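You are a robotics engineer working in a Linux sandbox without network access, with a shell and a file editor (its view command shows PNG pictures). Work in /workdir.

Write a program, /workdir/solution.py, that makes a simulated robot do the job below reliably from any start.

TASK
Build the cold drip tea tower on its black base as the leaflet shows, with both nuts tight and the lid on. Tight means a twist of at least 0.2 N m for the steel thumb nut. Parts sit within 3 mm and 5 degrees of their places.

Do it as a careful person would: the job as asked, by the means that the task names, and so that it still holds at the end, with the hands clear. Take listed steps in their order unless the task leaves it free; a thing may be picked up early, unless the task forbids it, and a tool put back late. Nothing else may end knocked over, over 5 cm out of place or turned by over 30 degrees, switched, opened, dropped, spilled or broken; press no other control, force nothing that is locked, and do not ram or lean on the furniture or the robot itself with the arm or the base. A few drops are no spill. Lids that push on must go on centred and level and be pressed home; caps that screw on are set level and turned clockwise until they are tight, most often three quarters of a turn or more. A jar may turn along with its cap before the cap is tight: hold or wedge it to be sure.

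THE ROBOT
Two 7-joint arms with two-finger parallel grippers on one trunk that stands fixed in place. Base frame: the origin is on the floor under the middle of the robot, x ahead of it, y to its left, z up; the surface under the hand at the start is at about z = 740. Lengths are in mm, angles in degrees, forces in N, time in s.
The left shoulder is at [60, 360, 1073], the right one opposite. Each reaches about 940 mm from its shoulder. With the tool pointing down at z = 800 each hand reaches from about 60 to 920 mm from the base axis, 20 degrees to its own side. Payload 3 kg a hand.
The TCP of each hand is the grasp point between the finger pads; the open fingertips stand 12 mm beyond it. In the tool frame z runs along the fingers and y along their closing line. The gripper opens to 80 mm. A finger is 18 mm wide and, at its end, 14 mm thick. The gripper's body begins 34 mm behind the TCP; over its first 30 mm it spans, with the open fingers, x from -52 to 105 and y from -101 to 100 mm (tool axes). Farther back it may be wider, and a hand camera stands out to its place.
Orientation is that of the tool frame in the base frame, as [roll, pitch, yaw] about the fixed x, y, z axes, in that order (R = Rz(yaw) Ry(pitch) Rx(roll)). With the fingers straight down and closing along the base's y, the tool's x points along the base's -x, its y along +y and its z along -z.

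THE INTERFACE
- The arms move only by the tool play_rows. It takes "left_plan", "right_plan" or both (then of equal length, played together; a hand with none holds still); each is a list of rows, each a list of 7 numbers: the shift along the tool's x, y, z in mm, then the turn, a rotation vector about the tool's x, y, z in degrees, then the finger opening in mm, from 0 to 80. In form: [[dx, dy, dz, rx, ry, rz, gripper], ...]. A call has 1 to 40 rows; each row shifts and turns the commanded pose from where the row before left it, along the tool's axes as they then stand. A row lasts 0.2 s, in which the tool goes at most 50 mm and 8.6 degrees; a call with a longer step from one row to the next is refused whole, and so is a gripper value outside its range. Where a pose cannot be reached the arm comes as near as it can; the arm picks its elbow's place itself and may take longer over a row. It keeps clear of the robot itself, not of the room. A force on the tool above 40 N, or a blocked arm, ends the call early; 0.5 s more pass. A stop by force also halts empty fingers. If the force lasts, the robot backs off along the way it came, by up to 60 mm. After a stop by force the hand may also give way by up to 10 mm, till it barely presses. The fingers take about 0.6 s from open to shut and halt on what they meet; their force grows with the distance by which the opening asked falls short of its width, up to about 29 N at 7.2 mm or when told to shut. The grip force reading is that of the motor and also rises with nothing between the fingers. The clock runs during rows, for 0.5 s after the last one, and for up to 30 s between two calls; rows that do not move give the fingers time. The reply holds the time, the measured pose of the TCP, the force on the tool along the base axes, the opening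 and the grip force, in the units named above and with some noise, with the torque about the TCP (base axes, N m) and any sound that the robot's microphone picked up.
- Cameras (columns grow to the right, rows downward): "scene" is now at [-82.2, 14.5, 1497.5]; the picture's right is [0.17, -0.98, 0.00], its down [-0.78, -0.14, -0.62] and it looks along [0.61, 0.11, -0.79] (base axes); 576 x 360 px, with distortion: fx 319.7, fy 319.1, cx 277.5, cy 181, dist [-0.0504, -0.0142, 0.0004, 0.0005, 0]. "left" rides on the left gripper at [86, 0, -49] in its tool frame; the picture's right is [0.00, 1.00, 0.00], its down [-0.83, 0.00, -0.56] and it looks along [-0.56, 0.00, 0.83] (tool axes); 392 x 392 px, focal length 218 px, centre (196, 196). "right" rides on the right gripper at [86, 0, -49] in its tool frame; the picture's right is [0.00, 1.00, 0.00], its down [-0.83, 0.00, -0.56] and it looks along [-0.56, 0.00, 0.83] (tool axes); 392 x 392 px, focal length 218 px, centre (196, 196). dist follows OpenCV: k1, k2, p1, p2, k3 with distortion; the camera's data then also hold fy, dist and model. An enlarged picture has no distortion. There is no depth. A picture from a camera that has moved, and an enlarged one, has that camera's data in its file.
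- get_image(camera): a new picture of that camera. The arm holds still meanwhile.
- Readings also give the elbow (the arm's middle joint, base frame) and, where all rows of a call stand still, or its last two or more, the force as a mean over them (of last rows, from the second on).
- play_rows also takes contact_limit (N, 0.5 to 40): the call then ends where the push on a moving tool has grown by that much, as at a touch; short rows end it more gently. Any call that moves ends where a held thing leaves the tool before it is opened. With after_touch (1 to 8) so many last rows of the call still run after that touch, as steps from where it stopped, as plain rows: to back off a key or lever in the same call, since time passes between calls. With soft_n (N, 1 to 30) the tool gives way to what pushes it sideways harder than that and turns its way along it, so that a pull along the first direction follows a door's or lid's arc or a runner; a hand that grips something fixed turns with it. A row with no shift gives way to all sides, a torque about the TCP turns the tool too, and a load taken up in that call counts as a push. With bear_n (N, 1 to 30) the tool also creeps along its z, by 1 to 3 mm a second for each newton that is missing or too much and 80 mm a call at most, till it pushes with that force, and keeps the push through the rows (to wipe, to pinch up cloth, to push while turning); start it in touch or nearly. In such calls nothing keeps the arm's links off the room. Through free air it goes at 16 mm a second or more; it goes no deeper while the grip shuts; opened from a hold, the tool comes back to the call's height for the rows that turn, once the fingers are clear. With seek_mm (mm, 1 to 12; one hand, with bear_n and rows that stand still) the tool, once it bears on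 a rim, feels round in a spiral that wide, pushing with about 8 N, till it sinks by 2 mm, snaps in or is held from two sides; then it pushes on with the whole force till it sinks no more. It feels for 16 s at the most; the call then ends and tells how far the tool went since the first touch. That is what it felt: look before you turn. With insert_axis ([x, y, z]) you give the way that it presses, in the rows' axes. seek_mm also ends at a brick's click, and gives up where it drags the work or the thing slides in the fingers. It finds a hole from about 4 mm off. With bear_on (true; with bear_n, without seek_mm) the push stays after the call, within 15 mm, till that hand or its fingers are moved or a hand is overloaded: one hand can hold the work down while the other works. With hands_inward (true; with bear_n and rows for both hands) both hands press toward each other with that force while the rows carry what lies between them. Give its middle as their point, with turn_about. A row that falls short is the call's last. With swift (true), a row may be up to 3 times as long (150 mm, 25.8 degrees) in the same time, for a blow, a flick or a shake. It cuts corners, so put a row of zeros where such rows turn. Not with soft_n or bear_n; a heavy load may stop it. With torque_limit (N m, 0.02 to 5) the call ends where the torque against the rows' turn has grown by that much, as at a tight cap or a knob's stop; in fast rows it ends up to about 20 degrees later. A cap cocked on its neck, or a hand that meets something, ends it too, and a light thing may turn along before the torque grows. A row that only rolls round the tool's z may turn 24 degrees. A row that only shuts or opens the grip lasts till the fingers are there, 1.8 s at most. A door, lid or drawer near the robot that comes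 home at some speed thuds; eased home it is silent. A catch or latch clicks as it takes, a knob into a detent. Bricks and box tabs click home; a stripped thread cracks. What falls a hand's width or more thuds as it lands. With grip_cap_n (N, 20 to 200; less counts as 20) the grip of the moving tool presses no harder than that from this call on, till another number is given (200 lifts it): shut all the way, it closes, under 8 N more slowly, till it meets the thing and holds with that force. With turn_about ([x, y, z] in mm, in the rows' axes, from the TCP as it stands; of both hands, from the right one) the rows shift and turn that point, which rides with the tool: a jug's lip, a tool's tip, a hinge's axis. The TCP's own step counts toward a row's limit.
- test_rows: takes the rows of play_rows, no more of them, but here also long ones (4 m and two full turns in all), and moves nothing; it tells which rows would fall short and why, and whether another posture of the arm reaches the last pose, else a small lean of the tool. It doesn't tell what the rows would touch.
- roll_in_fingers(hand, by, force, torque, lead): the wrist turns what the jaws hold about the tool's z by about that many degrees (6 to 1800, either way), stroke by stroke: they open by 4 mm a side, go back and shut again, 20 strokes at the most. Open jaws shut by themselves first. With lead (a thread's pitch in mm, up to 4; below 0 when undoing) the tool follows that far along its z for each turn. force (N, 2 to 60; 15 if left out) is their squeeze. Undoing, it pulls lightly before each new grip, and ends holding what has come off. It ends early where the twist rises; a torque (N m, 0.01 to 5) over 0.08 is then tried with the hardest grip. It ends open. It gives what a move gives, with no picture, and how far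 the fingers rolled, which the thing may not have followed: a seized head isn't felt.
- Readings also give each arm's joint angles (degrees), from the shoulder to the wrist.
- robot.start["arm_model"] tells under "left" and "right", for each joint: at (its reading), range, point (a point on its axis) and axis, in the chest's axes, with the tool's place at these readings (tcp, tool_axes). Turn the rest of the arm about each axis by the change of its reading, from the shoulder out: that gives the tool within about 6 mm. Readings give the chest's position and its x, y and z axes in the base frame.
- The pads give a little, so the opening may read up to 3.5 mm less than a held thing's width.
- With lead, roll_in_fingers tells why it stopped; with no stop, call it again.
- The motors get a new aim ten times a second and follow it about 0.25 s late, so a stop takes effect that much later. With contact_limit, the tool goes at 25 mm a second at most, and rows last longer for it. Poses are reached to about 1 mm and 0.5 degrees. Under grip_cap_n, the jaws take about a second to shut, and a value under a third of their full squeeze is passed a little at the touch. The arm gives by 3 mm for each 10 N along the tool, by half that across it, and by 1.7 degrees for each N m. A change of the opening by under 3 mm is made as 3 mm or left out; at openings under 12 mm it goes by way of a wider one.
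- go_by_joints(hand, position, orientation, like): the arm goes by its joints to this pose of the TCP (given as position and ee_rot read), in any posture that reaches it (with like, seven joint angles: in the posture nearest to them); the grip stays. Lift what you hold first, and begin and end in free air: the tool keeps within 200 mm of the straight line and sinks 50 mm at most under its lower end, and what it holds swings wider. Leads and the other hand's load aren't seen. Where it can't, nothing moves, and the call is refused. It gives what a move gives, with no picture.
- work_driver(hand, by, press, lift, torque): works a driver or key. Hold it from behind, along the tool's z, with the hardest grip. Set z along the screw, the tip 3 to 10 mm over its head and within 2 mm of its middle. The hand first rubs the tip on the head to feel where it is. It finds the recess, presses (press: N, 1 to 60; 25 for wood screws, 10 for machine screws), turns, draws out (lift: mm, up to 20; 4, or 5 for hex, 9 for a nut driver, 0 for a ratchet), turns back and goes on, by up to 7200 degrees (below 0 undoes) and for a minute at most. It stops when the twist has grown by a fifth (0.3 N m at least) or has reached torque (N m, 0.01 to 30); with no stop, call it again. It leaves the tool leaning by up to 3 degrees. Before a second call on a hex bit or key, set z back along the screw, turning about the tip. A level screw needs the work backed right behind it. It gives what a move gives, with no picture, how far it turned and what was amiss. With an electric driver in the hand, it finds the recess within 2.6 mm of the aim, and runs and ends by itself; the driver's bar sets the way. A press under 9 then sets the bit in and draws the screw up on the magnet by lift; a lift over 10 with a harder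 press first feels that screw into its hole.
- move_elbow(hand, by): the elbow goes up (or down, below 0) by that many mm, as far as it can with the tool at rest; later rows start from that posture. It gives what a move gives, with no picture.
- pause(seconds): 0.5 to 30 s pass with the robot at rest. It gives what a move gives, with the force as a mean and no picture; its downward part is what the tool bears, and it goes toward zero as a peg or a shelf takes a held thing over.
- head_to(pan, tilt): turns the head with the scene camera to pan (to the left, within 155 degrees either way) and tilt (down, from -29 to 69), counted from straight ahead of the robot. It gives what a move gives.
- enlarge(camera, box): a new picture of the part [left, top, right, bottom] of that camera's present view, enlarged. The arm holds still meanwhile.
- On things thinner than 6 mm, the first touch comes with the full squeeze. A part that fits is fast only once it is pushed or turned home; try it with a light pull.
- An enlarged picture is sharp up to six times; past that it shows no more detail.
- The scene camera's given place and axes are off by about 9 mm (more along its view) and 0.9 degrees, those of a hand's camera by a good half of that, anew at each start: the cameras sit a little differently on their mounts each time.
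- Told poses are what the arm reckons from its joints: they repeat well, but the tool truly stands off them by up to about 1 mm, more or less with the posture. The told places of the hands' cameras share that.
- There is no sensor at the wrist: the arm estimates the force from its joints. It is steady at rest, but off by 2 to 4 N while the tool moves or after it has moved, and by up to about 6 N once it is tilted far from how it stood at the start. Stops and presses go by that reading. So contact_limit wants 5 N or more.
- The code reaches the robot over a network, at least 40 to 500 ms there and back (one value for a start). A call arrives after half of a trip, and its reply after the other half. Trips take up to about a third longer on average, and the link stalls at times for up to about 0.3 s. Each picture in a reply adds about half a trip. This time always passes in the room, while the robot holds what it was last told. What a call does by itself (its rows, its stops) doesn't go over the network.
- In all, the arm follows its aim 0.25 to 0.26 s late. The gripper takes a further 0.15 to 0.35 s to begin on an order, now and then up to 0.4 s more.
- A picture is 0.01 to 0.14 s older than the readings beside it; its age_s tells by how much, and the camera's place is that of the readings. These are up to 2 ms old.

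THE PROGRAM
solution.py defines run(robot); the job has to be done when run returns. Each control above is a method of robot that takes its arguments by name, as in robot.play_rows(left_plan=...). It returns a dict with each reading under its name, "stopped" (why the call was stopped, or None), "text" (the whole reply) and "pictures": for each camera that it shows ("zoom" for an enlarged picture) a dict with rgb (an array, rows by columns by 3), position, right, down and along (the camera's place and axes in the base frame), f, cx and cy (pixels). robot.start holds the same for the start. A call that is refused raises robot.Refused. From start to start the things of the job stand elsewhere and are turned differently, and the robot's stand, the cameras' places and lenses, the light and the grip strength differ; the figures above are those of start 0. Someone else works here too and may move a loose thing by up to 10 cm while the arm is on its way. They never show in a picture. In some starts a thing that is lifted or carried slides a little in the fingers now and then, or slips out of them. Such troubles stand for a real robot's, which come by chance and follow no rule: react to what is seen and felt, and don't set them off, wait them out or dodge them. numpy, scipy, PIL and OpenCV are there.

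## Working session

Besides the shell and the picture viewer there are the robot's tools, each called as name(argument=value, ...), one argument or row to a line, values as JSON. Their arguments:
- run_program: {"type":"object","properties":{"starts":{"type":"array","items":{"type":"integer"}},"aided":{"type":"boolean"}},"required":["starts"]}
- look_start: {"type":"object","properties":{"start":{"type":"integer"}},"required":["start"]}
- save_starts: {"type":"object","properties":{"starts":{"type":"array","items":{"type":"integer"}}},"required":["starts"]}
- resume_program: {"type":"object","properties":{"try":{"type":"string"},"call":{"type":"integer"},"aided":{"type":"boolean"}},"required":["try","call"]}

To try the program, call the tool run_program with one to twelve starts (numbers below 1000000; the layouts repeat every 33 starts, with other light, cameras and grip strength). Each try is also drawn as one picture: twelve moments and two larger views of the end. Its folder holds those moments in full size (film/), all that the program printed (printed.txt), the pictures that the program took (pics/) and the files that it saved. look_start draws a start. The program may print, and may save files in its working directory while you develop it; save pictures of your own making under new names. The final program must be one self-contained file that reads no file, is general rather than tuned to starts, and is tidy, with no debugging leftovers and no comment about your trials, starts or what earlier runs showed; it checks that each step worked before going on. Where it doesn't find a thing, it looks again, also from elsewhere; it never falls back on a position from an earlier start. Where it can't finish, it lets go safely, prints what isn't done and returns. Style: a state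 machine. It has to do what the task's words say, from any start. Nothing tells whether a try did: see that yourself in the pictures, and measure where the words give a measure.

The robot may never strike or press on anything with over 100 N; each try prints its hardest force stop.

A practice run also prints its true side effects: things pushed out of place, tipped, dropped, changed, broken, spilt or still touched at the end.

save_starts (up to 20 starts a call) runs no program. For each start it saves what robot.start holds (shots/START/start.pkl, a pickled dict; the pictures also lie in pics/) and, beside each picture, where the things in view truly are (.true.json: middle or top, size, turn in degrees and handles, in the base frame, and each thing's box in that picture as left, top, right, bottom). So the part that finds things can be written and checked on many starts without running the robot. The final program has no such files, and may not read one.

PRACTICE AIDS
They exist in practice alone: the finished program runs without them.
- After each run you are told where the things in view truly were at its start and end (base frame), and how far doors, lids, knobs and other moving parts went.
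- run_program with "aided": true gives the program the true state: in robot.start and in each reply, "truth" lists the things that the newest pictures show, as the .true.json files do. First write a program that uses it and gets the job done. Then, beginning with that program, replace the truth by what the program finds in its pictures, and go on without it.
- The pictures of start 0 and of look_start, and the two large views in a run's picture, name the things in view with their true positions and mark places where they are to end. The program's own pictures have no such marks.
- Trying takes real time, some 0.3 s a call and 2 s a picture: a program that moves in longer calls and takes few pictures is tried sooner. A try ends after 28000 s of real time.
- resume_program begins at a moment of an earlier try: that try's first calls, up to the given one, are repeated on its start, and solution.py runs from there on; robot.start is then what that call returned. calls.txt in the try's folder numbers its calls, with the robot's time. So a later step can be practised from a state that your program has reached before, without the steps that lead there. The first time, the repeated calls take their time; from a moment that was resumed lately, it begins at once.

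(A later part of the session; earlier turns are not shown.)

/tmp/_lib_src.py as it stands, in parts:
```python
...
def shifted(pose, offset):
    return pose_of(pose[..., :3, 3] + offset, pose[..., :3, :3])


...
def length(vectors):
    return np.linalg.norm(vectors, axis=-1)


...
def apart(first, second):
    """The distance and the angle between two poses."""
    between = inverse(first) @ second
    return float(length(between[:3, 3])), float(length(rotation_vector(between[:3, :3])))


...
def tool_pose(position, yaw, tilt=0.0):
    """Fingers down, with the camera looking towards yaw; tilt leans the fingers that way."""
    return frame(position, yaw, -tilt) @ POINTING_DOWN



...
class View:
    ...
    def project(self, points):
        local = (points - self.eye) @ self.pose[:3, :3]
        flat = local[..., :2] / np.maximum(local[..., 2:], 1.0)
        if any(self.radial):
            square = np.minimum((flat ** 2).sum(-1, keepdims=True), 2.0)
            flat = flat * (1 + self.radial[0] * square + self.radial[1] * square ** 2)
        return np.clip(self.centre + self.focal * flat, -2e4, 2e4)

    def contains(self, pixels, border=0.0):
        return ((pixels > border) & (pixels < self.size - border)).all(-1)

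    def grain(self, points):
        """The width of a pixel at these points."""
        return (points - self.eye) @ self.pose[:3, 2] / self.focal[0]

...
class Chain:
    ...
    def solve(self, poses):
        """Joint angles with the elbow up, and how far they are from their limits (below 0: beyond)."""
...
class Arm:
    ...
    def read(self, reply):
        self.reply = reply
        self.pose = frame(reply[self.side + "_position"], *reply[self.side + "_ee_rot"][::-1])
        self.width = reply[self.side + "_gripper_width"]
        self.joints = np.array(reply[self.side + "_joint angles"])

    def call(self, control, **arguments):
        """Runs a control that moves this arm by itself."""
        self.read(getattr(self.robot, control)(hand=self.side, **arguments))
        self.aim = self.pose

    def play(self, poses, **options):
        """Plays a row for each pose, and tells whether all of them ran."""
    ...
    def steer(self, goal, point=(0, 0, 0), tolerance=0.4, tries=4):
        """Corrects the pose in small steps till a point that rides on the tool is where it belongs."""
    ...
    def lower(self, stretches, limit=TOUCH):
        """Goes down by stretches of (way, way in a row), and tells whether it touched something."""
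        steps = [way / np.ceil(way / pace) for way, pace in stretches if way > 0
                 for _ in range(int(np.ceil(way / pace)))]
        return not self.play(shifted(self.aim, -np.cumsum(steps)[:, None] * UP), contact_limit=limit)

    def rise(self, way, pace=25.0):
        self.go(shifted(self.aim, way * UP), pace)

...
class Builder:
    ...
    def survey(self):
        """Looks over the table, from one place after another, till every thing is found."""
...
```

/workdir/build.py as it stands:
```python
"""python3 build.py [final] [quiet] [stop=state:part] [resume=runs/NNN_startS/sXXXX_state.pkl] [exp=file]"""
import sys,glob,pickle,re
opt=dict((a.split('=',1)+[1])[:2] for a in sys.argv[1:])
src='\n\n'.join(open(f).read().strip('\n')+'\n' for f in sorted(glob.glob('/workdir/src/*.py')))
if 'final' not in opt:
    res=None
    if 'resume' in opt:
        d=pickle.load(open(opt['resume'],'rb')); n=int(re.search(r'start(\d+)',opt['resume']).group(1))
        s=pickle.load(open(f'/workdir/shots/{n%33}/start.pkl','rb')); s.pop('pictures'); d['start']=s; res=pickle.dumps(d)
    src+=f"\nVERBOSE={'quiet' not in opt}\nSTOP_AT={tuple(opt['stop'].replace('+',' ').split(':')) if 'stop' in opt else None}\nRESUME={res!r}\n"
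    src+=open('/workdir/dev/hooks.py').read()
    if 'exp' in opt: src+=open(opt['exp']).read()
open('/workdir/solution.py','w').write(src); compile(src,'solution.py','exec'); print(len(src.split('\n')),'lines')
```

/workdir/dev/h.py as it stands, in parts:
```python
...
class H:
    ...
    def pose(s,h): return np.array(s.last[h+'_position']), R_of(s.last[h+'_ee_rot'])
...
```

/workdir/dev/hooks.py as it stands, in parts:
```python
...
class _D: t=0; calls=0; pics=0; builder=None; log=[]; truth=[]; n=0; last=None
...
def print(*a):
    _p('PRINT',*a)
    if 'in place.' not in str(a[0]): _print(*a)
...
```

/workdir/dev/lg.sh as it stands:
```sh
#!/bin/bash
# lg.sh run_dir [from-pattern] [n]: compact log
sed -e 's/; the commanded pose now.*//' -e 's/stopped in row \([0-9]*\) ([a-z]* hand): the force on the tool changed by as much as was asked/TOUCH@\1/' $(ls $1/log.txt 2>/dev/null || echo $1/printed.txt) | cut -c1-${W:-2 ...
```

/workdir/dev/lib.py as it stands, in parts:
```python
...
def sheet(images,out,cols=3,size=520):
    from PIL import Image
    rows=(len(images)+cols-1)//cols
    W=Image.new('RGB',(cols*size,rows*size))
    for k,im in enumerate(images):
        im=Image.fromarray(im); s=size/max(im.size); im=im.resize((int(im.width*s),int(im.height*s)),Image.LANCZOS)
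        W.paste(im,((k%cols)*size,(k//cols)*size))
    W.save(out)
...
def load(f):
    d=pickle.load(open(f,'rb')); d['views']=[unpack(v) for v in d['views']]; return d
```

```bash
cd /workdir; W=260 dev/lg.sh runs/011_start1 | awk '/STATE carry dark/,/STATE choose sieve/' | cut -c1-215
```

```text
[ 255.3 c104] STATE carry dark shelf cpu 27 pics 38
[ 257.3 c105]     rows15 l [593.2, -147.8, 1005.4] [-179.8, 0.2, 179.5] F [-1.5, -0.7, -0.1] M [0.27, -0.26, -0.12] w 0.0 j3 120.5 stopped in row 8 (left hand): the held thing left the tool; the commanded pose is no
dark shelf, carry: the part has left the fingers
[ 257.3 c105] STATE recover dark shelf cpu 27 pics 38
[ 258.4 c106]     rows1 l [593.3, -147.8, 1004.9] [-179.8, 0.1, 179.5] F [-1.9, -0.7, -0.2] M [0.19, -0.27, -0.01] w 17.8 j3 120.5  
[ 261.3 c107]     rows11 l [593.2, -147.5, 1095.1] [-179.8, 0.2, 179.5] F [-2.1, 1.1, 1.1] M [0.16, -0.29, -0.25] w 17.8 j3 118.3  
[ 261.3 c107] STATE survey dark shelf cpu 27 pics 38
[ 270.0 c108]     rows40 l [348.4, 527.2, 1149.7] [179.8, 0.0, 179.9] F [0.0, -0.6, 0.9] M [0.29, -0.17, -0.06] w 17.8 j3 27.6  
[ 271.4 c109]     rows4 l [330.5, 520.6, 1149.7] [179.8, 0.0, 179.9] F [-0.1, 1.0, 0.6] M [0.19, -0.14, -0.16] w 17.8 j3 25.6  
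[ 276.3 c110]     rows21 r [469.7, -219.4, 1231.3] [179.7, -14.6, -179.9] F [-1.1, -0.8, -0.1] M [-0.09, -0.46, -0.05] w 80.1 j3 45.9  
[ 282.2 c115]     rows21 r [330.6, -519.3, 1150.5] [179.9, 0.3, -180.0] F [-0.7, 1.4, -0.1] M [-0.23, -0.22, -0.11] w 80.1 j3 10.7  
[ 287.1 c116]     rows21 l [470.3, 220.6, 1229.9] [179.9, -14.7, -179.8] F [-2.3, 0.5, 0.7] M [0.11, -0.33, 0.08] w 17.8 j3 59.6  
[ 287.1 c120]   find green glass False  
[ 287.1 c120]   find dark shelf True [ 594.03 -175.    739.48] yaw -1.68 lean 0.01 | truth-est [ 0.97 -0.99  0.52] yaw 178.0 tilt 0
[ 287.1 c120]   leaflet [756.79 347.02 740.91] yaw 4.72 lean 0.04 
[ 296.6 c121]     rows21 l [329.8, 520.3, 1149.7] [-179.9, -0.1, 179.9] F [-0.8, -1.2, 2.5] M [0.31, -0.17, -0.06] w 17.8 j3 25.4  
[ 303.1 c122]     rows29 r [679.9, -148.7, 1122.5] [-179.9, -14.5, 179.9] F [-0.2, -0.6, 0.1] M [-0.09, -0.2, -0.28] w 80.1 j3 42.3  
[ 310.7 c127]     rows29 r [330.6, -519.6, 1150.3] [179.9, 0.2, -179.8] F [0.3, -0.1, 0.2] M [-0.11, -0.26, -0.19] w 80.1 j3 11.9  
[ 317.2 c128]     rows29 l [679.8, 150.5, 1119.7] [179.9, -15.1, -179.9] F [-0.1, -0.6, 0.7] M [0.16, -0.28, 0.06] w 17.8 j3 58.5  
[ 317.2 c132]   find green glass True [927.07 176.47 739.96] yaw -0.00 lean 0.00 | truth-est [-1.07  0.53  0.04] yaw -168.0 tilt 0
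[ 317.2 c132]   leaflet [756.79 347.02 740.91] yaw 4.72 lean 0.04 | truth-est [-0.77 -1.11 -0.41] yaw 5.0 tilt 0
[ 317.2 c132] STATE choose dark shelf cpu 33 pics 54
[ 317.2 c132]   choose dark shelf left direct w 12 tilt 0 gap 44 ease 39 [ 594.7  -152.15  753.99]
[ 317.2 c132] STATE approach dark shelf cpu 33 pics 54
[ 321.3 c133]     rows1 l [679.8, 150.5, 1119.8] [179.9, -15.1, -179.9] F [-0.2, -0.6, 0.6] M [0.16, -0.28, 0.05] w 25.9 j3 58.5  
[ 327.2 c134]     rows26 l [594.6, -151.9, 843.8] [-179.9, -0.1, 178.2] F [-0.3, -0.9, 1.6] M [0.36, -0.26, 0.08] w 25.9 j3 47.5  
[ 327.2 c135]   measure dark shelf q 0.99 col 0.92 [ 594.67 -176.22  740.61] yaw -1.61 lean 0.01 moved [ 0.64 -1.21  1.13] | truth-est [ 0.33  0.22 -0.61] yaw 178.0 tilt 0
[ 327.2 c135] STATE grasp dark shelf cpu 33 pics 55
[ 328.6 c136]     rows2 l [594.6, -152.7, 845.2] [-179.9, -0.1, 178.2] F [0.1, -0.6, 0.2] M [0.29, -0.15, -0.02] w 25.9 j3 47.5  
[ 331.4 c137]     rows11 l [595.2, -152.8, 789.6] [-179.9, -0.1, 178.2] F [-0.8, -0.5, 1.1] M [0.29, -0.14, 0.12] w 25.9 j3 45.5  
[ 331.4 c138]   measure dark shelf q 1.00 col 0.93 [ 594.89 -176.04  740.42] yaw -1.68 lean 0.01 moved [ 0.22  0.18 -0.19] | truth-est [ 0.11  0.04 -0.42] yaw 178.0 tilt 0
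[ 335.2 c139]     rows14 l [594.9, -153.1, 754.8] [-179.9, -0.1, 178.2] F [-0.3, 0.7, 1.6] M [0.12, -0.03, 0.16] w 25.9 j3 43.5  
[ 335.2 c140]   measure dark shelf q 1.00 col 0.84 [ 594.99 -176.11  740.22] yaw -1.62 lean 0.04 moved [ 0.1  -0.07 -0.2 ] | truth-est [ 0.01  0.12 -0.22] yaw 178.0 tilt 0
[ 336.6 c141]     rows2 l [595.0, -153.0, 754.9] [-179.9, -0.1, 178.2] F [-0.3, 0.7, 1.5] M [0.11, -0.03, 0.16] w 25.9 j3 43.5  
[ 337.9 c142]     rows1 l [594.9, -153.0, 754.7] [-179.9, -0.1, 178.2] F [-0.3, 0.6, 1.5] M [0.14, -0.06, 0.16] w 9.4 j3 43.5  
[ 340.0 c143]     rows7 l [595.5, -152.7, 844.8] [-179.9, -0.1, 178.2] F [-0.6, 0.0, -0.2] M [0.25, -0.1, -0.08] w 9.4 j3 47.9  
[ 340.0 c143] STATE carry dark shelf cpu 33 pics 57
[ 343.5 c144]     rows14 l [545.7, -7.4, 1002.4] [-180.0, -0.2, 177.2] F [-0.9, 0.3, 0.1] M [0.23, -0.22, -0.01] w 9.4 j3 67.9  
[ 343.5 c145]   held dark shelf q 0.99 foot [ -0.58 -23.9   14.55] moved [ 0.26 -0.82  0.03] turn [-0.33  0.02  0.14] | truth-est [-0.17  0.29 -0.05] yaw 177.0 tilt 0
[ 343.5 c145]   measure base q 0.81 col 0.80 [550.26  49.57 738.92] yaw -3.11 lean 0.01 moved [0.73 0.04 0.04] | truth-est [-0.29 -0.57  1.08] yaw -3.0 tilt 0
[ 343.5 c145] STATE insert dark shelf cpu 33 pics 58
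[ 346.5 c146]     rows10 l [550.7, 74.0, 988.9] [-179.5, -0.1, 176.7] F [-1.2, -1.1, -1.7] M [0.35, -0.25, -0.04] w 9.4 j3 74.2  
[ 349.0 c147]     rows9 l [550.2, 73.6, 956.7] [-179.5, -0.1, 176.7] F [-0.8, 1.4, 1.5] M [0.01, -0.04, 0.16] w 9.4 j3 69.4  
[ 349.0 c148]   held dark shelf q 0.96 foot [ -0.58 -23.89  14.57] moved [0.   0.01 0.02] turn [ 0.06 -0.01  0.03] | truth-est [0.15 0.04 0.1 ] yaw 177.0 tilt 1
[ 350.5 c149]     rows3 l [550.9, 74.0, 953.8] [-179.5, -0.1, 177.2] F [-0.1, 1.1, 1.6] M [0.13, -0.03, 0.15] w 9.4 j3 68.8  
[ 351.6 c150]     rows2 l [550.8, 73.1, 953.4] [-179.5, -0.1, 176.7] F [0.4, 2.1, 1.3] M [0.05, 0.05, 0.05] w 9.4 j3 68.7  
[ 352.7 c151]     rows2 l [551.3, 73.6, 953.1] [-179.5, -0.1, 176.7] F [0.4, 2.2, 1.1] M [0.02, 0.02, 0.03] w 9.4 j3 68.6  
[ 361.3 c152]     rows40 l [551.0, 73.0, 858.5] [-179.9, -0.1, 176.8] F [-1.8, -0.1, 1.2] M [0.28, -0.32, 0.12] w 9.4 j3 55.6  
[ 362.7 c153]     rows7 l [551.2, 72.9, 858.5] [-179.9, 0.0, 176.8] F [-1.7, 0.7, 1.5] M [0.19, -0.33, 0.11] w 9.4 j3 55.5 TOUCH@4
[ 362.7 c153]   sink True foot 105.1 entry 196.0 seat 104.0 off [ 0.19 -0.57] F [-1.7, 0.7, 1.5]
[ 362.7 c153] STATE release dark shelf cpu 33 pics 59
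[ 364.0 c154]     rows1 l [551.3, 72.9, 858.5] [-179.9, -0.5, 176.8] F [-1.0, 1.0, 1.3] M [0.18, -0.19, 0.11] w 18.5 j3 55.6  
[ 367.6 c155]     rows15 l [552.1, 74.0, 997.4] [-179.9, -0.4, 176.9] F [-0.5, 1.0, 0.1] M [0.05, -0.08, -0.11] w 18.5 j3 73.4  
[ 367.6 c155] STATE check dark shelf cpu 33 pics 59
[ 367.6 c156]   measure dark shelf q 0.98 col 0.95 [550.77  49.09 843.32] yaw -3.10 lean 0.00 moved [ 0.48 -0.48  0.39] | truth-est [-0.77 -0.09  0.68] yaw 177.0 tilt 0
The dark shelf is in place.
[ 367.6 c156] STATE choose green glass cpu 33 pics 60
[ 367.6 c156]   choose green glass left relay w 52 tilt 45 gap 38 ease 9 [927.07 176.47 803.96]
[ 367.6 c156] STATE approach green glass cpu 36 pics 60
[ 372.7 c157]     rows1 l [552.1, 73.9, 997.3] [-179.9, -0.4, 176.9] F [-0.5, 0.9, 0.2] M [0.06, -0.09, -0.11] w 75.6 j3 73.4  
[ 381.4 c158]     rows40 l [791.5, 206.5, 990.0] [179.9, -44.8, 20.3] F [-0.2, -1.7, -0.5] M [0.4, -0.15, 0.27] w 75.6 j3 59.2  
[ 383.5 c159]     rows7 l [926.7, 177.6, 891.5] [179.9, -44.8, 20.4] F [0.0, -2.4, 0.8] M [0.42, -0.07, 0.22] w 75.6 j3 50.6  
[ 383.5 c160]   measure green glass q 0.92 col 0.82 [926.95 176.64 740.31] yaw -0.00 lean 0.00 moved [-0.12  0.18  0.35] | truth-est [-0.95  0.36 -0.31] yaw -168.0 tilt 0
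[ 383.5 c160] STATE grasp green glass cpu 37 pics 61
[ 384.9 c161]     rows2 l [926.7, 177.6, 891.6] [179.8, -44.8, 20.4] F [0.0, -2.5, 0.8] M [0.42, -0.07, 0.22] w 75.6 j3 50.6  
[ 387.7 c162]     rows11 l [926.6, 178.2, 837.6] [179.8, -44.8, 20.4] F [-0.2, -1.6, 1.5] M [0.34, -0.01, 0.21] w 75.6 j3 47.6  
[ 387.7 c163]   measure green glass q 0.99 col 0.75 [927.25 176.57 740.96] yaw -0.00 lean 0.01 moved [ 0.3  -0.07  0.65] | truth-est [-1.25  0.43 -0.96] yaw -168.0 tilt 0
[ 389.1 c164]     rows2 l [926.1, 176.4, 840.0] [-179.7, -44.9, 19.7] F [-0.1, -1.9, -0.3] M [0.45, -0.02, 0.18] w 75.6 j3 47.6  
[ 390.1 c165]     rows2 l [927.2, 176.7, 840.0] [-179.7, -44.9, 19.8] F [-0.6, -1.8, 0.6] M [0.38, -0.04, 0.15] w 75.6 j3 47.7  
[ 393.8 c166]     rows15 l [926.5, 176.0, 805.0] [-179.7, -44.9, 19.8] F [-1.2, -0.2, 0.6] M [0.3, -0.05, 0.17] w 75.6 j3 46.4  
[ 393.8 c167]   measure green glass q 0.99 col 0.75 [927.29 176.76 740.81] yaw -0.00 lean 0.01 moved [ 0.04  0.18 -0.15] | truth-est [-1.28  0.25 -0.81] yaw -168.0 tilt 0
[ 395.2 c168]     rows2 l [926.8, 177.2, 804.3] [-179.7, -44.9, 19.8] F [-1.5, 0.0, 0.5] M [0.24, -0.08, 0.06] w 75.6 j3 46.3  
[ 396.6 c169]     rows1 l [926.8, 177.2, 804.4] [-179.7, -44.9, 19.7] F [-1.5, 0.1, 0.6] M [0.27, -0.07, 0.06] w 51.1 j3 46.3  
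[ 398.7 c170]     rows7 l [926.7, 177.4, 894.2] [-179.7, -44.9, 19.7] F [0.5, -1.3, -2.3] M [0.48, -0.33, 0.02] w 51.1 j3 51.5  
[ 398.7 c170] STATE set_down green glass cpu 37 pics 63
[ 398.7 c171]   held green glass q 0.99 foot [-44.47   0.49  45.3 ] moved [ 0.2  -0.33  0.04] turn [-0.07  0.09 -0.16] | truth-est [-1.32  0.67 -0.44] yaw -168.0 tilt 0
[ 409.2 c172]     rows31 l [524.0, -104.0, 893.5] [-179.6, -44.9, 29.4] F [0.2, -3.9, 0.2] M [0.43, -0.19, 0.36] w 51.1 j3 59.6  
[ 409.2 c173]   held green glass q 0.92 foot [-44.48   0.53  45.3 ] moved [-0.01  0.04  0.  ] turn [-0.02  0.01 -0.04] | truth-est [-0.58 -0.22 -1.13] yaw -158.0 tilt 0
[ 410.6 c174]     rows2 l [524.1, -103.9, 893.6] [-179.6, -44.9, 29.4] F [0.3, -3.9, 0.2] M [0.42, -0.17, 0.36] w 51.1 j3 59.6  
[ 416.7 c175]     rows27 l [523.8, -104.5, 803.9] [-179.5, -44.9, 29.4] F [-0.8, -2.9, 0.8] M [0.5, -0.14, 0.34] w 51.1 j3 52.6 TOUCH@27
[ 417.9 c176]     rows1 l [523.9, -104.5, 803.9] [-179.5, -44.9, 29.4] F [-0.4, -2.8, 0.6] M [0.49, -0.16, 0.34] w 76.3 j3 52.6  
[ 420.0 c177]     rows7 l [524.2, -104.0, 893.8] [-179.5, -44.9, 29.4] F [-0.1, -2.5, 0.9] M [0.52, -0.09, 0.15] w 76.3 j3 58.6  
[ 420.0 c178]   measure green glass q 0.91 col 0.82 [ 524.14 -104.21  740.34] yaw 9.92 lean 0.00 moved [-0.13  0.17  0.34] | truth-est [-0.14  0.21 -0.34] yaw -158.0 tilt 0
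[ 420.0 c178] STATE choose green glass cpu 40 pics 66
[ 420.0 c178]   choose green glass left direct w 52 tilt 0 gap 37 ease 59 [ 524.14 -104.21  804.34]
[ 420.0 c178] STATE approach green glass cpu 40 pics 66
[ 421.4 c179]     rows1 l [524.3, -104.0, 893.8] [-179.5, -44.9, 29.4] F [-0.1, -2.6, 0.9] M [0.52, -0.09, 0.15] w 76.3 j3 58.6  
[ 424.9 c180]     rows14 l [524.5, -104.3, 894.2] [179.9, 0.4, 39.8] F [-2.2, -0.5, -0.2] M [0.24, -0.27, 0.02] w 76.3 j3 72.7  
[ 424.9 c181]   measure green glass q 0.86 col 0.76 [ 524.02 -104.67  740.27] yaw 9.92 lean 0.01 moved [-0.13 -0.46 -0.07] | truth-est [-0.01  0.67 -0.27] yaw -158.0 tilt 0
[ 424.9 c181] STATE grasp green glass cpu 41 pics 67
[ 426.4 c182]     rows2 l [524.5, -104.3, 894.2] [179.9, 0.4, 39.8] F [-2.2, -0.5, -0.2] M [0.24, -0.27, 0.02] w 76.3 j3 72.7  
[ 429.2 c183]     rows11 l [524.1, -104.5, 838.8] [179.9, 0.4, 39.8] F [-0.3, -0.4, 1.8] M [0.25, -0.18, 0.13] w 76.3 j3 68.3  
[ 429.2 c184]   measure green glass q 0.87 col 0.82 [ 524.11 -104.34  740.45] yaw 9.92 lean 0.02 moved [0.09 0.34 0.18] | truth-est [-0.09  0.34 -0.45] yaw -158.0 tilt 0
[ 433.0 c185]     rows14 l [524.2, -104.6, 803.9] [179.9, 0.4, 39.8] F [-0.1, 1.4, 2.4] M [0.04, -0.13, -0.01] w 76.3 j3 65.7  
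[ 433.0 c186]   measure green glass q 0.79 col 0.84 [ 524.12 -104.53  740.39] yaw 9.92 lean 0.04 moved [ 0.01 -0.19 -0.05] | truth-est [-0.1   0.54 -0.39] yaw -158.0 tilt 0
[ 434.5 c187]     rows1 l [524.4, -104.6, 804.1] [179.9, 0.4, 39.8] F [-0.1, 1.5, 2.4] M [0.03, -0.15, -0.01] w 50.8 j3 65.7  
[ 436.6 c188]     rows7 l [524.4, -104.2, 894.0] [179.9, 0.4, 39.8] F [-0.3, -2.4, -1.2] M [0.38, -0.03, -0.13] w 50.8 j3 73.2  
[ 436.6 c188] STATE carry green glass cpu 41 pics 69
[ 440.4 c189]     rows15 l [551.6, 49.5, 1050.7] [-179.9, 0.4, 36.8] F [-0.2, -1.1, -0.4] M [0.26, -0.27, -0.12] w 50.8 j3 94.4  
[ 440.4 c190]   held green glass q 0.81 foot [-0.55 -0.17 63.97] moved [-0.82  0.18  0.27] turn [ 0.17 -0.35 -0.01] | truth-est [0.88 1.01 0.34] yaw -161.0 tilt 0
[ 440.4 c190]   measure dark shelf q 0.79 col 0.99 [550.94  48.58 843.39] yaw -3.04 lean 0.00 moved [ 0.17 -0.51  0.47] | truth-est [-0.94  0.42  0.61] yaw 177.0 tilt 0
[ 440.4 c190] STATE insert green glass cpu 41 pics 70
[ 442.0 c191]     rows3 l [552.4, 49.3, 1037.8] [179.8, 0.1, 36.8] F [-0.7, -0.5, -0.5] M [0.3, -0.2, 0.14] w 50.8 j3 93.3  
[ 448.4 c192]     rows28 l [551.8, 48.8, 928.7] [179.8, 0.0, 36.8] F [-0.1, -0.6, 0.6] M [0.24, -0.06, 0.13] w 50.8 j3 82.9  
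[ 448.4 c193]   held green glass q 0.88 foot [-0.79  0.26 63.83] moved [-0.24  0.43 -0.14] turn [-0.27 -0.22 -0.01] | truth-est [ 0.34  0.92 -0.15] yaw -161.0 tilt 0
[ 448.4 c193]   adjust dark shelf [550.42  48.55 843.75] yaw -3.20 lean 0.01 moved [-0.52 -0.03  0.36]
[ 449.9 c194]     rows3 l [551.1, 49.3, 926.0] [179.8, 0.0, 36.8] F [-0.8, 0.2, 0.6] M [0.2, -0.17, 0.11] w 50.8 j3 82.6  
[ 455.4 c195]     rows25 l [551.8, 49.0, 900.2] [179.8, 0.1, 36.8] F [-0.8, -1.2, 2.4] M [0.33, -0.2, 0.19] w 50.8 j3 79.6 TOUCH@24
[ 455.4 c195]   sink True foot -7.4 entry 14.0 seat -8.0 off [ 0.97 -0.42] F [-0.8, -1.2, 2.4]
[ 455.4 c195] STATE release green glass cpu 41 pics 71
[ 456.6 c196]     rows1 l [551.8, 49.0, 900.2] [179.8, 0.1, 36.8] F [-0.9, -1.2, 1.9] M [0.34, -0.24, 0.19] w 57.7 j3 79.6  
[ 459.5 c197]     rows11 l [551.4, 49.2, 997.4] [179.8, 0.1, 36.8] F [0.1, -0.3, 0.3] M [0.23, 0.05, -0.15] w 57.7 j3 89.4  
[ 459.5 c197] STATE check green glass cpu 41 pics 71
[ 459.5 c198]   measure green glass q 0.97 col 0.82 [551.57  48.8  835.81] yaw 6.80 lean 0.01 moved [1.15 0.25 0.06] | truth-est [-0.58  0.2   0.19] yaw -161.0 tilt 0
The green glass is in place.
[ 459.5 c198] STATE choose sieve cpu 41 pics 72
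```

```bash
cd /workdir; ls runs/010_start3/d*survey* runs/011_start5/d*survey* runs/011_start9/d*survey* | tr '\n' ' '; cat > dev/t12.py <<'E'
exec(open('/workdir/dev/lib.py').read())
ims=[]
for r in ('010_start3','011_start5','011_start9'):
    fs=sorted(glob.glob(f'runs/{r}/d*survey.pkl'))
    d=load(fs[-1]); print(r,len(d['views']),list(d['places']))
    odd=[t for t in d['truth'] if t['tilt']>20]; print(odd)
    c=np.array(odd[0]['centre'])
    vs=[v for v in d['views'] if v.contains(v.project(c),30)]
    vs=sorted(vs,key=lambda v:v.grain(c))
    for v in vs[:2]+vs[-2:]:
        u=v.project(c); h=int(70/v.grain(c))
        im=cv2.getRectSubPix(v.rgb,(2*h,2*h),tuple(u.tolist())); ims.append(im); print(round(v.grain(c),2),end=' ')
    print()
sheet(ims,'v/m.png',4,380)
E
python3 dev/t12.py
```

```text
runs/010_start3/d009_survey.pkl runs/010_start3/d010_survey.pkl runs/010_start3/d061_survey.pkl runs/010_start3/d062_survey.pkl runs/010_start3/d063_survey.pkl runs/010_start3/d064_survey.pkl runs/010_start3/d065_survey.pkl runs/010_start3/d066_survey.pkl runs/010_start3/d067_survey.pkl runs/010_start3/d068_survey.pkl runs/010_start3/d069_survey.pkl runs/010_start3/d070_survey.pkl runs/010_start3/d071_survey.pkl runs/010_start3/d072_survey.pkl runs/010_start3/d073_survey.pkl runs/010_start3/d074_survey.pkl runs/010_start3/d075_survey.pkl runs/011_start5/d001_survey.pkl runs/011_start5/d032_survey.pkl runs/011_start5/d033_survey.pkl runs/011_start5/d034_survey.pkl runs/011_start5/d035_survey.pkl runs/011_start5/d036_survey.pkl runs/011_start5/d037_survey.pkl runs/011_start5/d038_survey.pkl runs/011_start5/d039_survey.pkl runs/011_start5/d040_survey.pkl runs/011_start5/d041_survey.pkl runs/011_start9/d001_survey.pkl runs/011_start9/d019_survey.pkl runs/011_start9/d052_survey.pkl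 runs/011_start9/d079_survey.pkl runs/011_start9/d080_survey.pkl runs/011_start9/d081_survey.pkl runs/011_start9/d082_survey.pkl runs/011_start9/d083_survey.pkl runs/011_start9/d084_survey.pkl runs/011_start9/d085_survey.pkl runs/011_start9/d086_survey.pkl runs/011_start9/d087_survey.pkl runs/011_start9/d088_survey.pkl 010_start3 40 ['base', 'leaflet', 'blue glass', 'pale shelf', 'lid', 'first nut', 'second nut', 'flask', 'dark shelf', 'green glass']
[{'name': 'leaf sieve', 'centre': [353.0, 32.0, 754.0], 'size': [44.0, 44.0, 58.0], 'yaw': -164.0, 'tilt': 106, 'foot_top_z': [717.0, 792.0]}]
0.96 1.17 1.37 1.43 
011_start5 40 ['base', 'leaflet', 'blue glass', 'pale shelf', 'lid', 'first nut', 'second nut', 'flask', 'dark shelf', 'sieve']
[{'name': 'green leaf glass', 'centre': [904.0, 184.0, 769.0], 'size': [52.0, 52.0, 76.0], 'yaw': 87.0, 'tilt': 70, 'foot_top_z': [722.0, 816.0]}]
0.96 1.13 1.53 1.72 
011_start9 40 ['base', 'leaflet', 'lid', 'flask', 'dark shelf', 'green glass', 'sieve', 'pale shelf', 'first nut', 'second nut']
[{'name': 'blue water glass', 'centre': [410.0, 118.0, 769.0], 'size': [58.0, 58.0, 92.0], 'yaw': -99.0, 'tilt': 90, 'foot_top_z': [729.0, 809.0]}]
0.85 1.0 1.39 1.47 
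```

View /workdir/v/m.png

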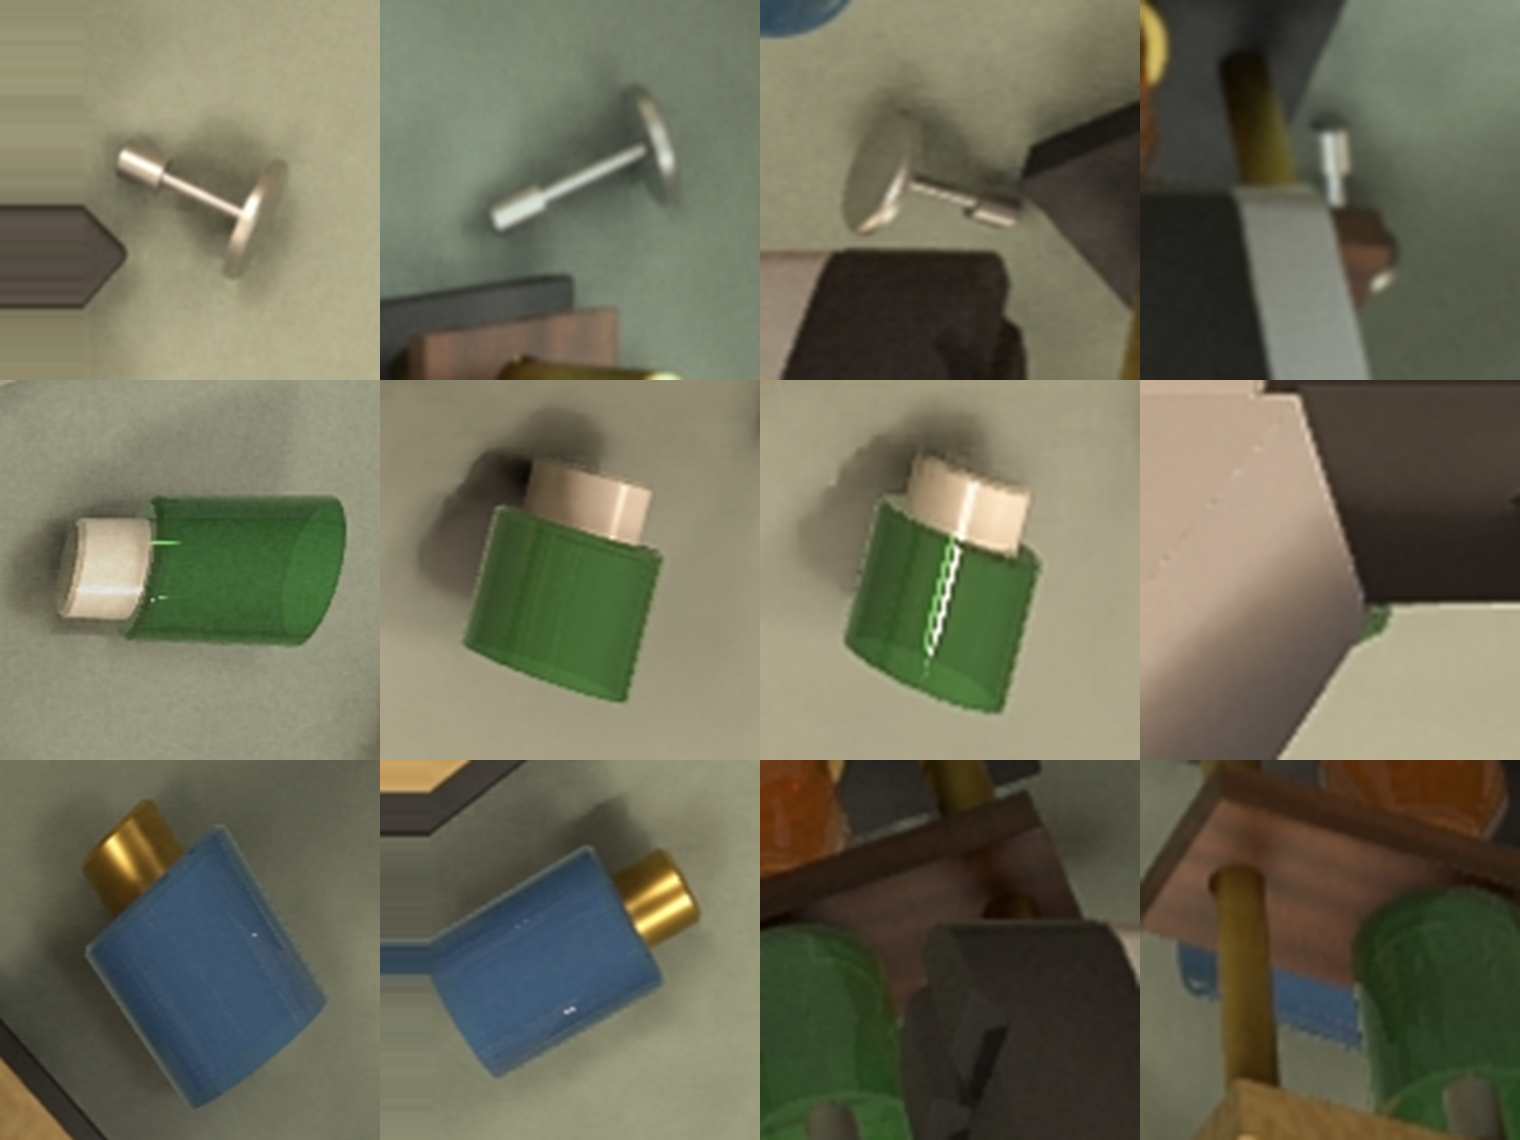

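```bash
cd /workdir; cat > dev/e5.py <<'E'
def experiment(b):
    L,R=b.arms
    def jump(arm,pose):
        like=arm.chain.solve(pose[None])[0][0]
        t=_D.t; j0=arm.joints
        try:
            arm.call('go_by_joints',position=[float(v) for v in pose[:3,3]],orientation=[float(v) for v in Rotation.from_matrix(pose[:3,:3]).as_euler('xyz',degrees=True)],like=[float(v) for v in like])
        except Exception as e: _print('refused',e); return
        _print(f'dt {_D.t-t:.1f} maxdj {abs(like-j0).max():.0f} err',arm.pose[:3,3]-pose[:3,3],f'{apart(arm.pose,pose)[1]:.2f}','dj',arm.joints-like,'like',like.round(), [l for l in arm.reply['text'].split('\n') if not l.startswith(('t:','left_','right_','chest','head','truth'))])
    def updown(arm,h):
        j=[arm.joints[2]]
        arm.lower([(h,4.0)]); j.append(arm.joints[2]); arm.rise(h); j.append(arm.joints[2]); arm.lower([(h,4.0)]); j.append(arm.joints[2]);  arm.rise(h); j.append(arm.joints[2])
        _print('  j3',j,arm.joints)
    jump(R,tool_pose((480,-60,1100),0))
    jump(R,tool_pose((330,-520,1150),0))
    jump(L,tool_pose((430,365,1150),0))
    jump(L,tool_pose((550,50,1150),-100)); updown(L,120)
    jump(L,tool_pose((550,50,1150),50)); updown(L,120)
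    jump(L,tool_pose((450,160,1150),-130)); updown(L,120)
    jump(L,tool_pose((450,160,1150),80)); updown(L,120)
    jump(L,tool_pose((375,264,1150),10)); updown(L,120)
    jump(L,tool_pose((700,-100,1100),10)); updown(L,80)
    jump(L,tool_pose((700,-100,1105),10))
    jump(L,tool_pose((701,-100,1105),10))
    jump(L,tool_pose((702,-100,1105),10))
    jump(L,tool_pose((703,-100,1105),10))
    jump(L,tool_pose((703,-99,1105),10))
    jump(L,tool_pose((703,-98,1105),10))
    jump(L,tool_pose((550,50,1150),50,45)); updown(L,80)
    jump(L,tool_pose((550,50,1150),-100,-45)); updown(L,80)
    jump(L,tool_pose((330,520,1150),0))
    jump(L,tool_pose((600,-200,1150),0))
    jump(L,tool_pose((600,-200,1150),140))
    jump(L,tool_pose((600,-200,1150),-140))
E
python3 build.py exp=dev/e5.py
```

```text
1824 lines
```

run_program(
  starts=[2],
)

```text
start 2: the program ran to its end; ended at 177 s after 53 calls; force stops 0; side effects: none; picture: runs/012_start2/film.png
truly, at the start (base frame, mm): tea tower base middle [591.0, 14.0, 852.0], turned 93.0 degrees; amber tea flask middle [734.0, 10.0, 773.0], turned 170.0 degrees; green leaf glass middle [911.0, 116.0, 778.0], turned 148.0 degrees; blue water glass middle [419.0, 54.0, 786.0], turned 164.0 degrees; dark lower shelf middle [590.0, -198.0, 747.0], turned 167.0 degrees; pale upper shelf middle [788.0, -131.0, 747.0], turned -178.0 degrees; leaf sieve middle [374.0, 265.0, 769.0], turned 117.0 degrees; wooden tower lid middle [319.0, 84.0, 756.0], turned 0.0 degrees; steel thumb nut middle [455.0, 172.0, 748.0], turned -39.0 degrees; steel thumb nut middle [677.0, 153.0, 748.0], turned 88.0 degrees; tea tower leaflet middle [639.0, 354.0, 873.0], turned -1.0 degrees
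truly, at the end (base frame, mm): tea tower base middle [591.0, 14.0, 852.0], turned 93.0 degrees; amber tea flask middle [734.0, 10.0, 773.0], turned 170.0 degrees; green leaf glass middle [911.0, 116.0, 778.0], turned 148.0 degrees; blue water glass middle [419.0, 54.0, 786.0], turned 164.0 degrees; dark lower shelf middle [590.0, -198.0, 747.0], turned 167.0 degrees; pale upper shelf middle [788.0, -131.0, 747.0], turned -178.0 degrees; leaf sieve middle [374.0, 265.0, 769.0], turned 117.0 degrees; wooden tower lid middle [319.0, 84.0, 756.0], turned 0.0 degrees; steel thumb nut middle [455.0, 172.0, 748.0], turned -39.0 degrees; steel thumb nut middle [677.0, 153.0, 748.0], turned 88.0 degrees
] []
  j3 [np.float64(1.9), np.float64(2.4), np.float64(3.0), np.float64(3.5), np.float64(4.1)] [ 28.3   3.3   4.1 102.8  -0.3  73.7 -67.5]
dt 4.6 maxdj 150 err [-0.2 -0.5  0. ] 0.17 dj [-2.31  0.11  2.5  -0.08  0.01  0.06 -0.02] like [ 32.   3.   0. 103.  -0.  74.  82.] []
  j3 [np.float64(2.5), np.float64(2.8), np.float64(3.2), np.float64(3.5), np.float64(3.9)] [ 28.5   3.1   3.9 102.9  -0.1  74.1  82.2]
dt 5.4 maxdj 185 err [0.  0.1 0. ] 0.30 dj [ 1.46 -0.04 -1.2   0.05 -0.69 -0.01  0.75] like [  27.  -22.    0.  130.   -0.   72. -103.] []
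  j3 [np.float64(-1.2), np.float64(-1.3), np.float64(-1.1), np.float64(-1.3), np.float64(-1.2)] [  28.5  -21.7   -1.2  129.6   -0.7   72.1 -102.1]
dt 5.9 maxdj 209 err [-0.1 -0.1 -0.2] 0.17 dj [-2.74  0.04  2.5  -0.04  0.81  0.09 -0.55] like [ 27. -22.   0. 130.  -0.  72. 107.] []
  j3 [np.float64(2.5), np.float64(3.6), np.float64(1.9), np.float64(2.9), np.float64(1.7)] [ 25.3 -21.7   1.7 129.7   0.5  72.1 106.7]
dt 2.9 maxdj 80 err [-0.2  0.3  0. ] 0.17 dj [ 0.56 -0.13 -0.6   0.12 -0.3  -0.09  0.25] like [ 17. -42.   0. 145.  -0.  77.  27.] []
  j3 [np.float64(-0.6), np.float64(-0.2), np.float64(0.2), np.float64(-0.4), np.float64(0.0)] [ 16.8 -42.4   0.  145.3   0.1  77.   26.9]
refused it found no way there; nothing moved
  j3 [np.float64(0.0), np.float64(0.4), np.float64(-0.2), np.float64(0.0), np.float64(0.3)] [ 16.5 -42.4   0.3 145.4   0.3  76.9  26.8]
refused it found no way there; nothing moved
refused it found no way there; nothing moved
refused it found no way there; nothing moved
refused it found no way there; nothing moved
refused it found no way there; nothing moved
refused it found no way there; nothing moved
dt 4.8 maxdj 83 err [ 0.8 -0.2 -0.1] 0.18 dj [-5.01  0.19  5.1  -0.31 -0.13  0.41 -0.05] like [ 46.   4.   0. 107. -46.  79. 109.] []
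  j3 [np.float64(5.1), np.float64(5.0), np.float64(5.7), np.float64(5.5), np.float64(6.2)] [ 39.7   4.4   6.2 106.9 -46.   79.3 109.2]
dt 4.8 maxdj 163 err [-0.2  0.2  0.3] 0.18 dj [-3.07  0.06  3.8  -0.16 -0.73  0.58  0.48] like [ 45.  18.   0.  86. -36. 103. -54.] []
  j3 [np.float64(3.8), np.float64(1.2), np.float64(1.5), np.float64(1.9), np.float64(2.3)] [ 43.6  18.3   2.3  85.5 -36.7 103.5 -54. ]
dt 3.1 maxdj 74 err [-0.1  0.   0. ] 0.14 dj [ 0.17 -0.12 -0.2   0.06 -0.1  -0.05 -0.04] like [-31. -45.   0. 147.  -0.  78. -31.] []
refused it found no way there; nothing moved
refused it found no way there; nothing moved
refused it found no way there; nothing moved
[]
```

```bash
cd /workdir; cat > dev/e5.py <<'E'
def experiment(b):
    L,R=b.arms
    def jump(arm,pose,like=None):
        like=arm.chain.solve(pose[None])[0][0] if like is None else like
        t=_D.t; j0=arm.joints
        try:
            arm.call('go_by_joints',position=[float(v) for v in pose[:3,3]],orientation=[float(v) for v in Rotation.from_matrix(pose[:3,:3]).as_euler('xyz',degrees=True)],like=[float(v) for v in like])
        except Exception as e: _print('refused',e); return
        _print(f'dt {_D.t-t:.1f} maxdj {abs(like-j0).max():.0f} err',arm.pose[:3,3]-pose[:3,3],f'{apart(arm.pose,pose)[1]:.2f}','dj',(arm.joints-like).round(1))
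    def still(arm):
        p=arm.pose; arm.play([arm.aim]*2); _print('  still',arm.pose[:3,3]-p[:3,3],f'{apart(arm.pose,p)[1]:.2f}')
    jump(R,tool_pose((480,-60,1100),0))
    jump(R,tool_pose((330,-520,1150),0))
    jump(L,tool_pose((430,365,1150),0))
    rng=np.random.default_rng(0)
    p=np.array([600,0,1080.])
    for i in range(7):
        jump(L,tool_pose(p,30),L.joints if i else None); still(L); p=p+rng.normal(size=3)*[1,1,0]
    _print('rows')
    for i in range(6):
        p=p+rng.normal(size=3)*[1,1,0]; e=[]
        for k in range(5):
            L.steer(tool_pose(p,30),tolerance=0.1,tries=1); e.append(f'{length((L.pose[:3,3]-p)[:2]):.2f}/{apart(L.pose,tool_pose(p,30))[1]:.2f}')
        _print(e)
    _print('creep')
    for d in ([0.2,0,0],[0,0.2,0],[-0.2,0,0],[0,-0.2,0]):
        p=L.pose[:3,3]; e=[]
        for k in range(7):
            L.play([shifted(L.aim,d)]); e.append((L.pose[:3,3]-p)[:2].round(1).tolist())
        _print(d,e)
E
python3 build.py exp=dev/e5.py
```

```text
1820 lines
```

run_program(
  starts=[2],
  aided=true,
)

```text
start 2: the program ran to its end; ended at 89 s after 75 calls; force stops 0; side effects: none; picture: runs/013_start2/film.png
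truly, at the start (base frame, mm): tea tower base middle [591.0, 14.0, 852.0], turned 93.0 degrees; amber tea flask middle [734.0, 10.0, 773.0], turned 170.0 degrees; green leaf glass middle [911.0, 116.0, 778.0], turned 148.0 degrees; blue water glass middle [419.0, 54.0, 786.0], turned 164.0 degrees; dark lower shelf middle [590.0, -198.0, 747.0], turned 167.0 degrees; pale upper shelf middle [788.0, -131.0, 747.0], turned -178.0 degrees; leaf sieve middle [374.0, 265.0, 769.0], turned 117.0 degrees; wooden tower lid middle [319.0, 84.0, 756.0], turned 0.0 degrees; steel thumb nut middle [455.0, 172.0, 748.0], turned -39.0 degrees; steel thumb nut middle [677.0, 153.0, 748.0], turned 88.0 degrees; tea tower leaflet middle [639.0, 354.0, 873.0], turned -1.0 degrees
truly, at the end (base frame, mm): tea tower base middle [591.0, 14.0, 852.0], turned 93.0 degrees; amber tea flask middle [734.0, 10.0, 773.0], turned 170.0 degrees; green leaf glass middle [911.0, 116.0, 778.0], turned 148.0 degrees; blue water glass middle [419.0, 54.0, 786.0], turned 164.0 degrees; dark lower shelf middle [590.0, -198.0, 747.0], turned 167.0 degrees; pale upper shelf middle [788.0, -131.0, 747.0], turned -178.0 degrees; leaf sieve middle [374.0, 265.0, 769.0], turned 117.0 degrees; wooden tower lid middle [319.0, 84.0, 756.0], turned 0.0 degrees; steel thumb nut middle [455.0, 172.0, 748.0], turned -39.0 degrees; steel thumb nut middle [677.0, 153.0, 748.0], turned 88.0 degrees; tea tower leaflet middle [639.0, 354.0, 873.0], turned -1.0 degrees
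dt 1.3 maxdj 16 err [-0.3  0.1 -0.1] 0.22 dj [-0.4 -0.   0.4 -0.1 -0.1  0.1  0.2]
dt 2.9 maxdj 66 err [-0.6 -0.2 -0.4] 0.14 dj [ 0.  -0.  -0.1  0.1 -0.  -0.   0.1]
dt 1.8 maxdj 23 err [-0.1 -0.1  0.1] 0.10 dj [-0.3 -0.1  0.3  0.   0.2 -0.  -0.1]
dt 3.3 maxdj 65 err [0.4 0.9 0.2] 0.33 dj [-0.6 -0.1  0.6  0.2 -0.2 -0.2 -0.2]
  still [ 0.2 -0.8 -0.1] 0.10
dt 1.1 maxdj 0 err [0.57 0.23 0.1 ] 0.33 dj [0. 0. 0. 0. 0. 0. 0.]
  still [0. 0. 0.] 0.00
dt 1.0 maxdj 0 err [ 0.37 -0.23  0.2 ] 0.32 dj [ 0.1  0.1  0.  -0.2  0.   0.   0.1]
  still [0.  0.  0.1] 0.10
dt 1.0 maxdj 0 err [-0.03 -0.28  0.3 ] 0.32 dj [-0.1  0.1  0.   0.   0.   0.1 -0.1]
  still [ 0.  -0.1  0.1] 0.10
dt 1.1 maxdj 0 err [0.03 0.14 0.4 ] 0.33 dj [ 0.  -0.2  0.   0.2  0.  -0.1  0. ]
  still [ 0.   0.  -0.2] 0.00
dt 1.0 maxdj 0 err [-0.04 -0.14 -0.2 ] 0.33 dj [ 0.1 -0.3  0.1  0.5  0.  -0.2  0.2]
  still [0.1 0.  0. ] 0.00
dt 1.0 maxdj 0 err [-0.21  0.11 -0.1 ] 0.33 dj [ 0.1 -0.1  0.   0.3  0.   0.   0.1]
  still [0.1 0.  0. ] 0.00
rows
['0.34/0.22', '0.31/0.24', '0.89/0.24', '0.20/0.54', '0.20/0.24']
['0.84/0.24', '0.40/0.54', '0.48/0.52', '1.10/0.24', '0.64/0.24']
['1.33/0.24', '0.29/0.54', '0.39/0.24', '0.37/0.24', '0.37/0.33']
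['0.67/0.33', '0.77/0.46', '0.21/0.46', '0.61/0.52', '0.12/0.22']
['0.77/0.22', '0.40/0.22', '0.46/0.32', '0.69/0.47', '0.31/0.22']
['0.25/0.22', '0.35/0.22', '0.35/0.51', '0.19/0.28', '0.19/0.28']
creep
[0.2, 0, 0] [[0.0, 0.0], [0.7, 0.2], [0.7, 0.1], [0.8, 0.1], [0.8, 0.1], [1.3, 0.0], [1.2, -0.3]]
[0, 0.2, 0] [[0.0, 0.0], [0.0, 0.0], [0.3, 1.0], [0.2, 1.0], [0.3, 1.1], [0.2, 1.0], [0.3, 1.0]]
[-0.2, 0, 0] [[-0.1, 0.0], [0.0, 0.1], [-0.1, 0.0], [0.0, 0.1], [-1.3, 0.2], [-1.2, 0.2], [-1.3, 0.2]]
[0, -0.2, 0] [[0.1, 0.1], [0.1, 0.1], [0.1, 0.1], [0.1, 0.0], [0.2, -1.0], [0.3, -1.0], [0.3, -1.0]]
[]
```

```bash
cd /workdir; cat runs/013_start2/printed.txt
```

```text
dt 1.3 maxdj 16 err [-0.3  0.1 -0.1] 0.22 dj [-0.4 -0.   0.4 -0.1 -0.1  0.1  0.2]
dt 2.9 maxdj 66 err [-0.6 -0.2 -0.4] 0.14 dj [ 0.  -0.  -0.1  0.1 -0.  -0.   0.1]
dt 1.8 maxdj 23 err [-0.1 -0.1  0.1] 0.10 dj [-0.3 -0.1  0.3  0.   0.2 -0.  -0.1]
dt 3.3 maxdj 65 err [0.4 0.9 0.2] 0.33 dj [-0.6 -0.1  0.6  0.2 -0.2 -0.2 -0.2]
  still [ 0.2 -0.8 -0.1] 0.10
dt 1.1 maxdj 0 err [0.57 0.23 0.1 ] 0.33 dj [0. 0. 0. 0. 0. 0. 0.]
  still [0. 0. 0.] 0.00
dt 1.0 maxdj 0 err [ 0.37 -0.23  0.2 ] 0.32 dj [ 0.1  0.1  0.  -0.2  0.   0.   0.1]
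  still [0.  0.  0.1] 0.10
dt 1.0 maxdj 0 err [-0.03 -0.28  0.3 ] 0.32 dj [-0.1  0.1  0.   0.   0.   0.1 -0.1]
  still [ 0.  -0.1  0.1] 0.10
dt 1.1 maxdj 0 err [0.03 0.14 0.4 ] 0.33 dj [ 0.  -0.2  0.   0.2  0.  -0.1  0. ]
  still [ 0.   0.  -0.2] 0.00
dt 1.0 maxdj 0 err [-0.04 -0.14 -0.2 ] 0.33 dj [ 0.1 -0.3  0.1  0.5  0.  -0.2  0.2]
  still [0.1 0.  0. ] 0.00
dt 1.0 maxdj 0 err [-0.21  0.11 -0.1 ] 0.33 dj [ 0.1 -0.1  0.   0.3  0.   0.   0.1]
  still [0.1 0.  0. ] 0.00
rows
['0.34/0.22', '0.31/0.24', '0.89/0.24', '0.20/0.54', '0.20/0.24']
['0.84/0.24', '0.40/0.54', '0.48/0.52', '1.10/0.24', '0.64/0.24']
['1.33/0.24', '0.29/0.54', '0.39/0.24', '0.37/0.24', '0.37/0.33']
['0.67/0.33', '0.77/0.46', '0.21/0.46', '0.61/0.52', '0.12/0.22']
['0.77/0.22', '0.40/0.22', '0.46/0.32', '0.69/0.47', '0.31/0.22']
['0.25/0.22', '0.35/0.22', '0.35/0.51', '0.19/0.28', '0.19/0.28']
creep
[0.2, 0, 0] [[0.0, 0.0], [0.7, 0.2], [0.7, 0.1], [0.8, 0.1], [0.8, 0.1], [1.3, 0.0], [1.2, -0.3]]
[0, 0.2, 0] [[0.0, 0.0], [0.0, 0.0], [0.3, 1.0], [0.2, 1.0], [0.3, 1.1], [0.2, 1.0], [0.3, 1.0]]
[-0.2, 0, 0] [[-0.1, 0.0], [0.0, 0.1], [-0.1, 0.0], [0.0, 0.1], [-1.3, 0.2], [-1.2, 0.2], [-1.3, 0.2]]
[0, -0.2, 0] [[0.1, 0.1], [0.1, 0.1], [0.1, 0.1], [0.1, 0.0], [0.2, -1.0], [0.3, -1.0], [0.3, -1.0]]
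[]
```

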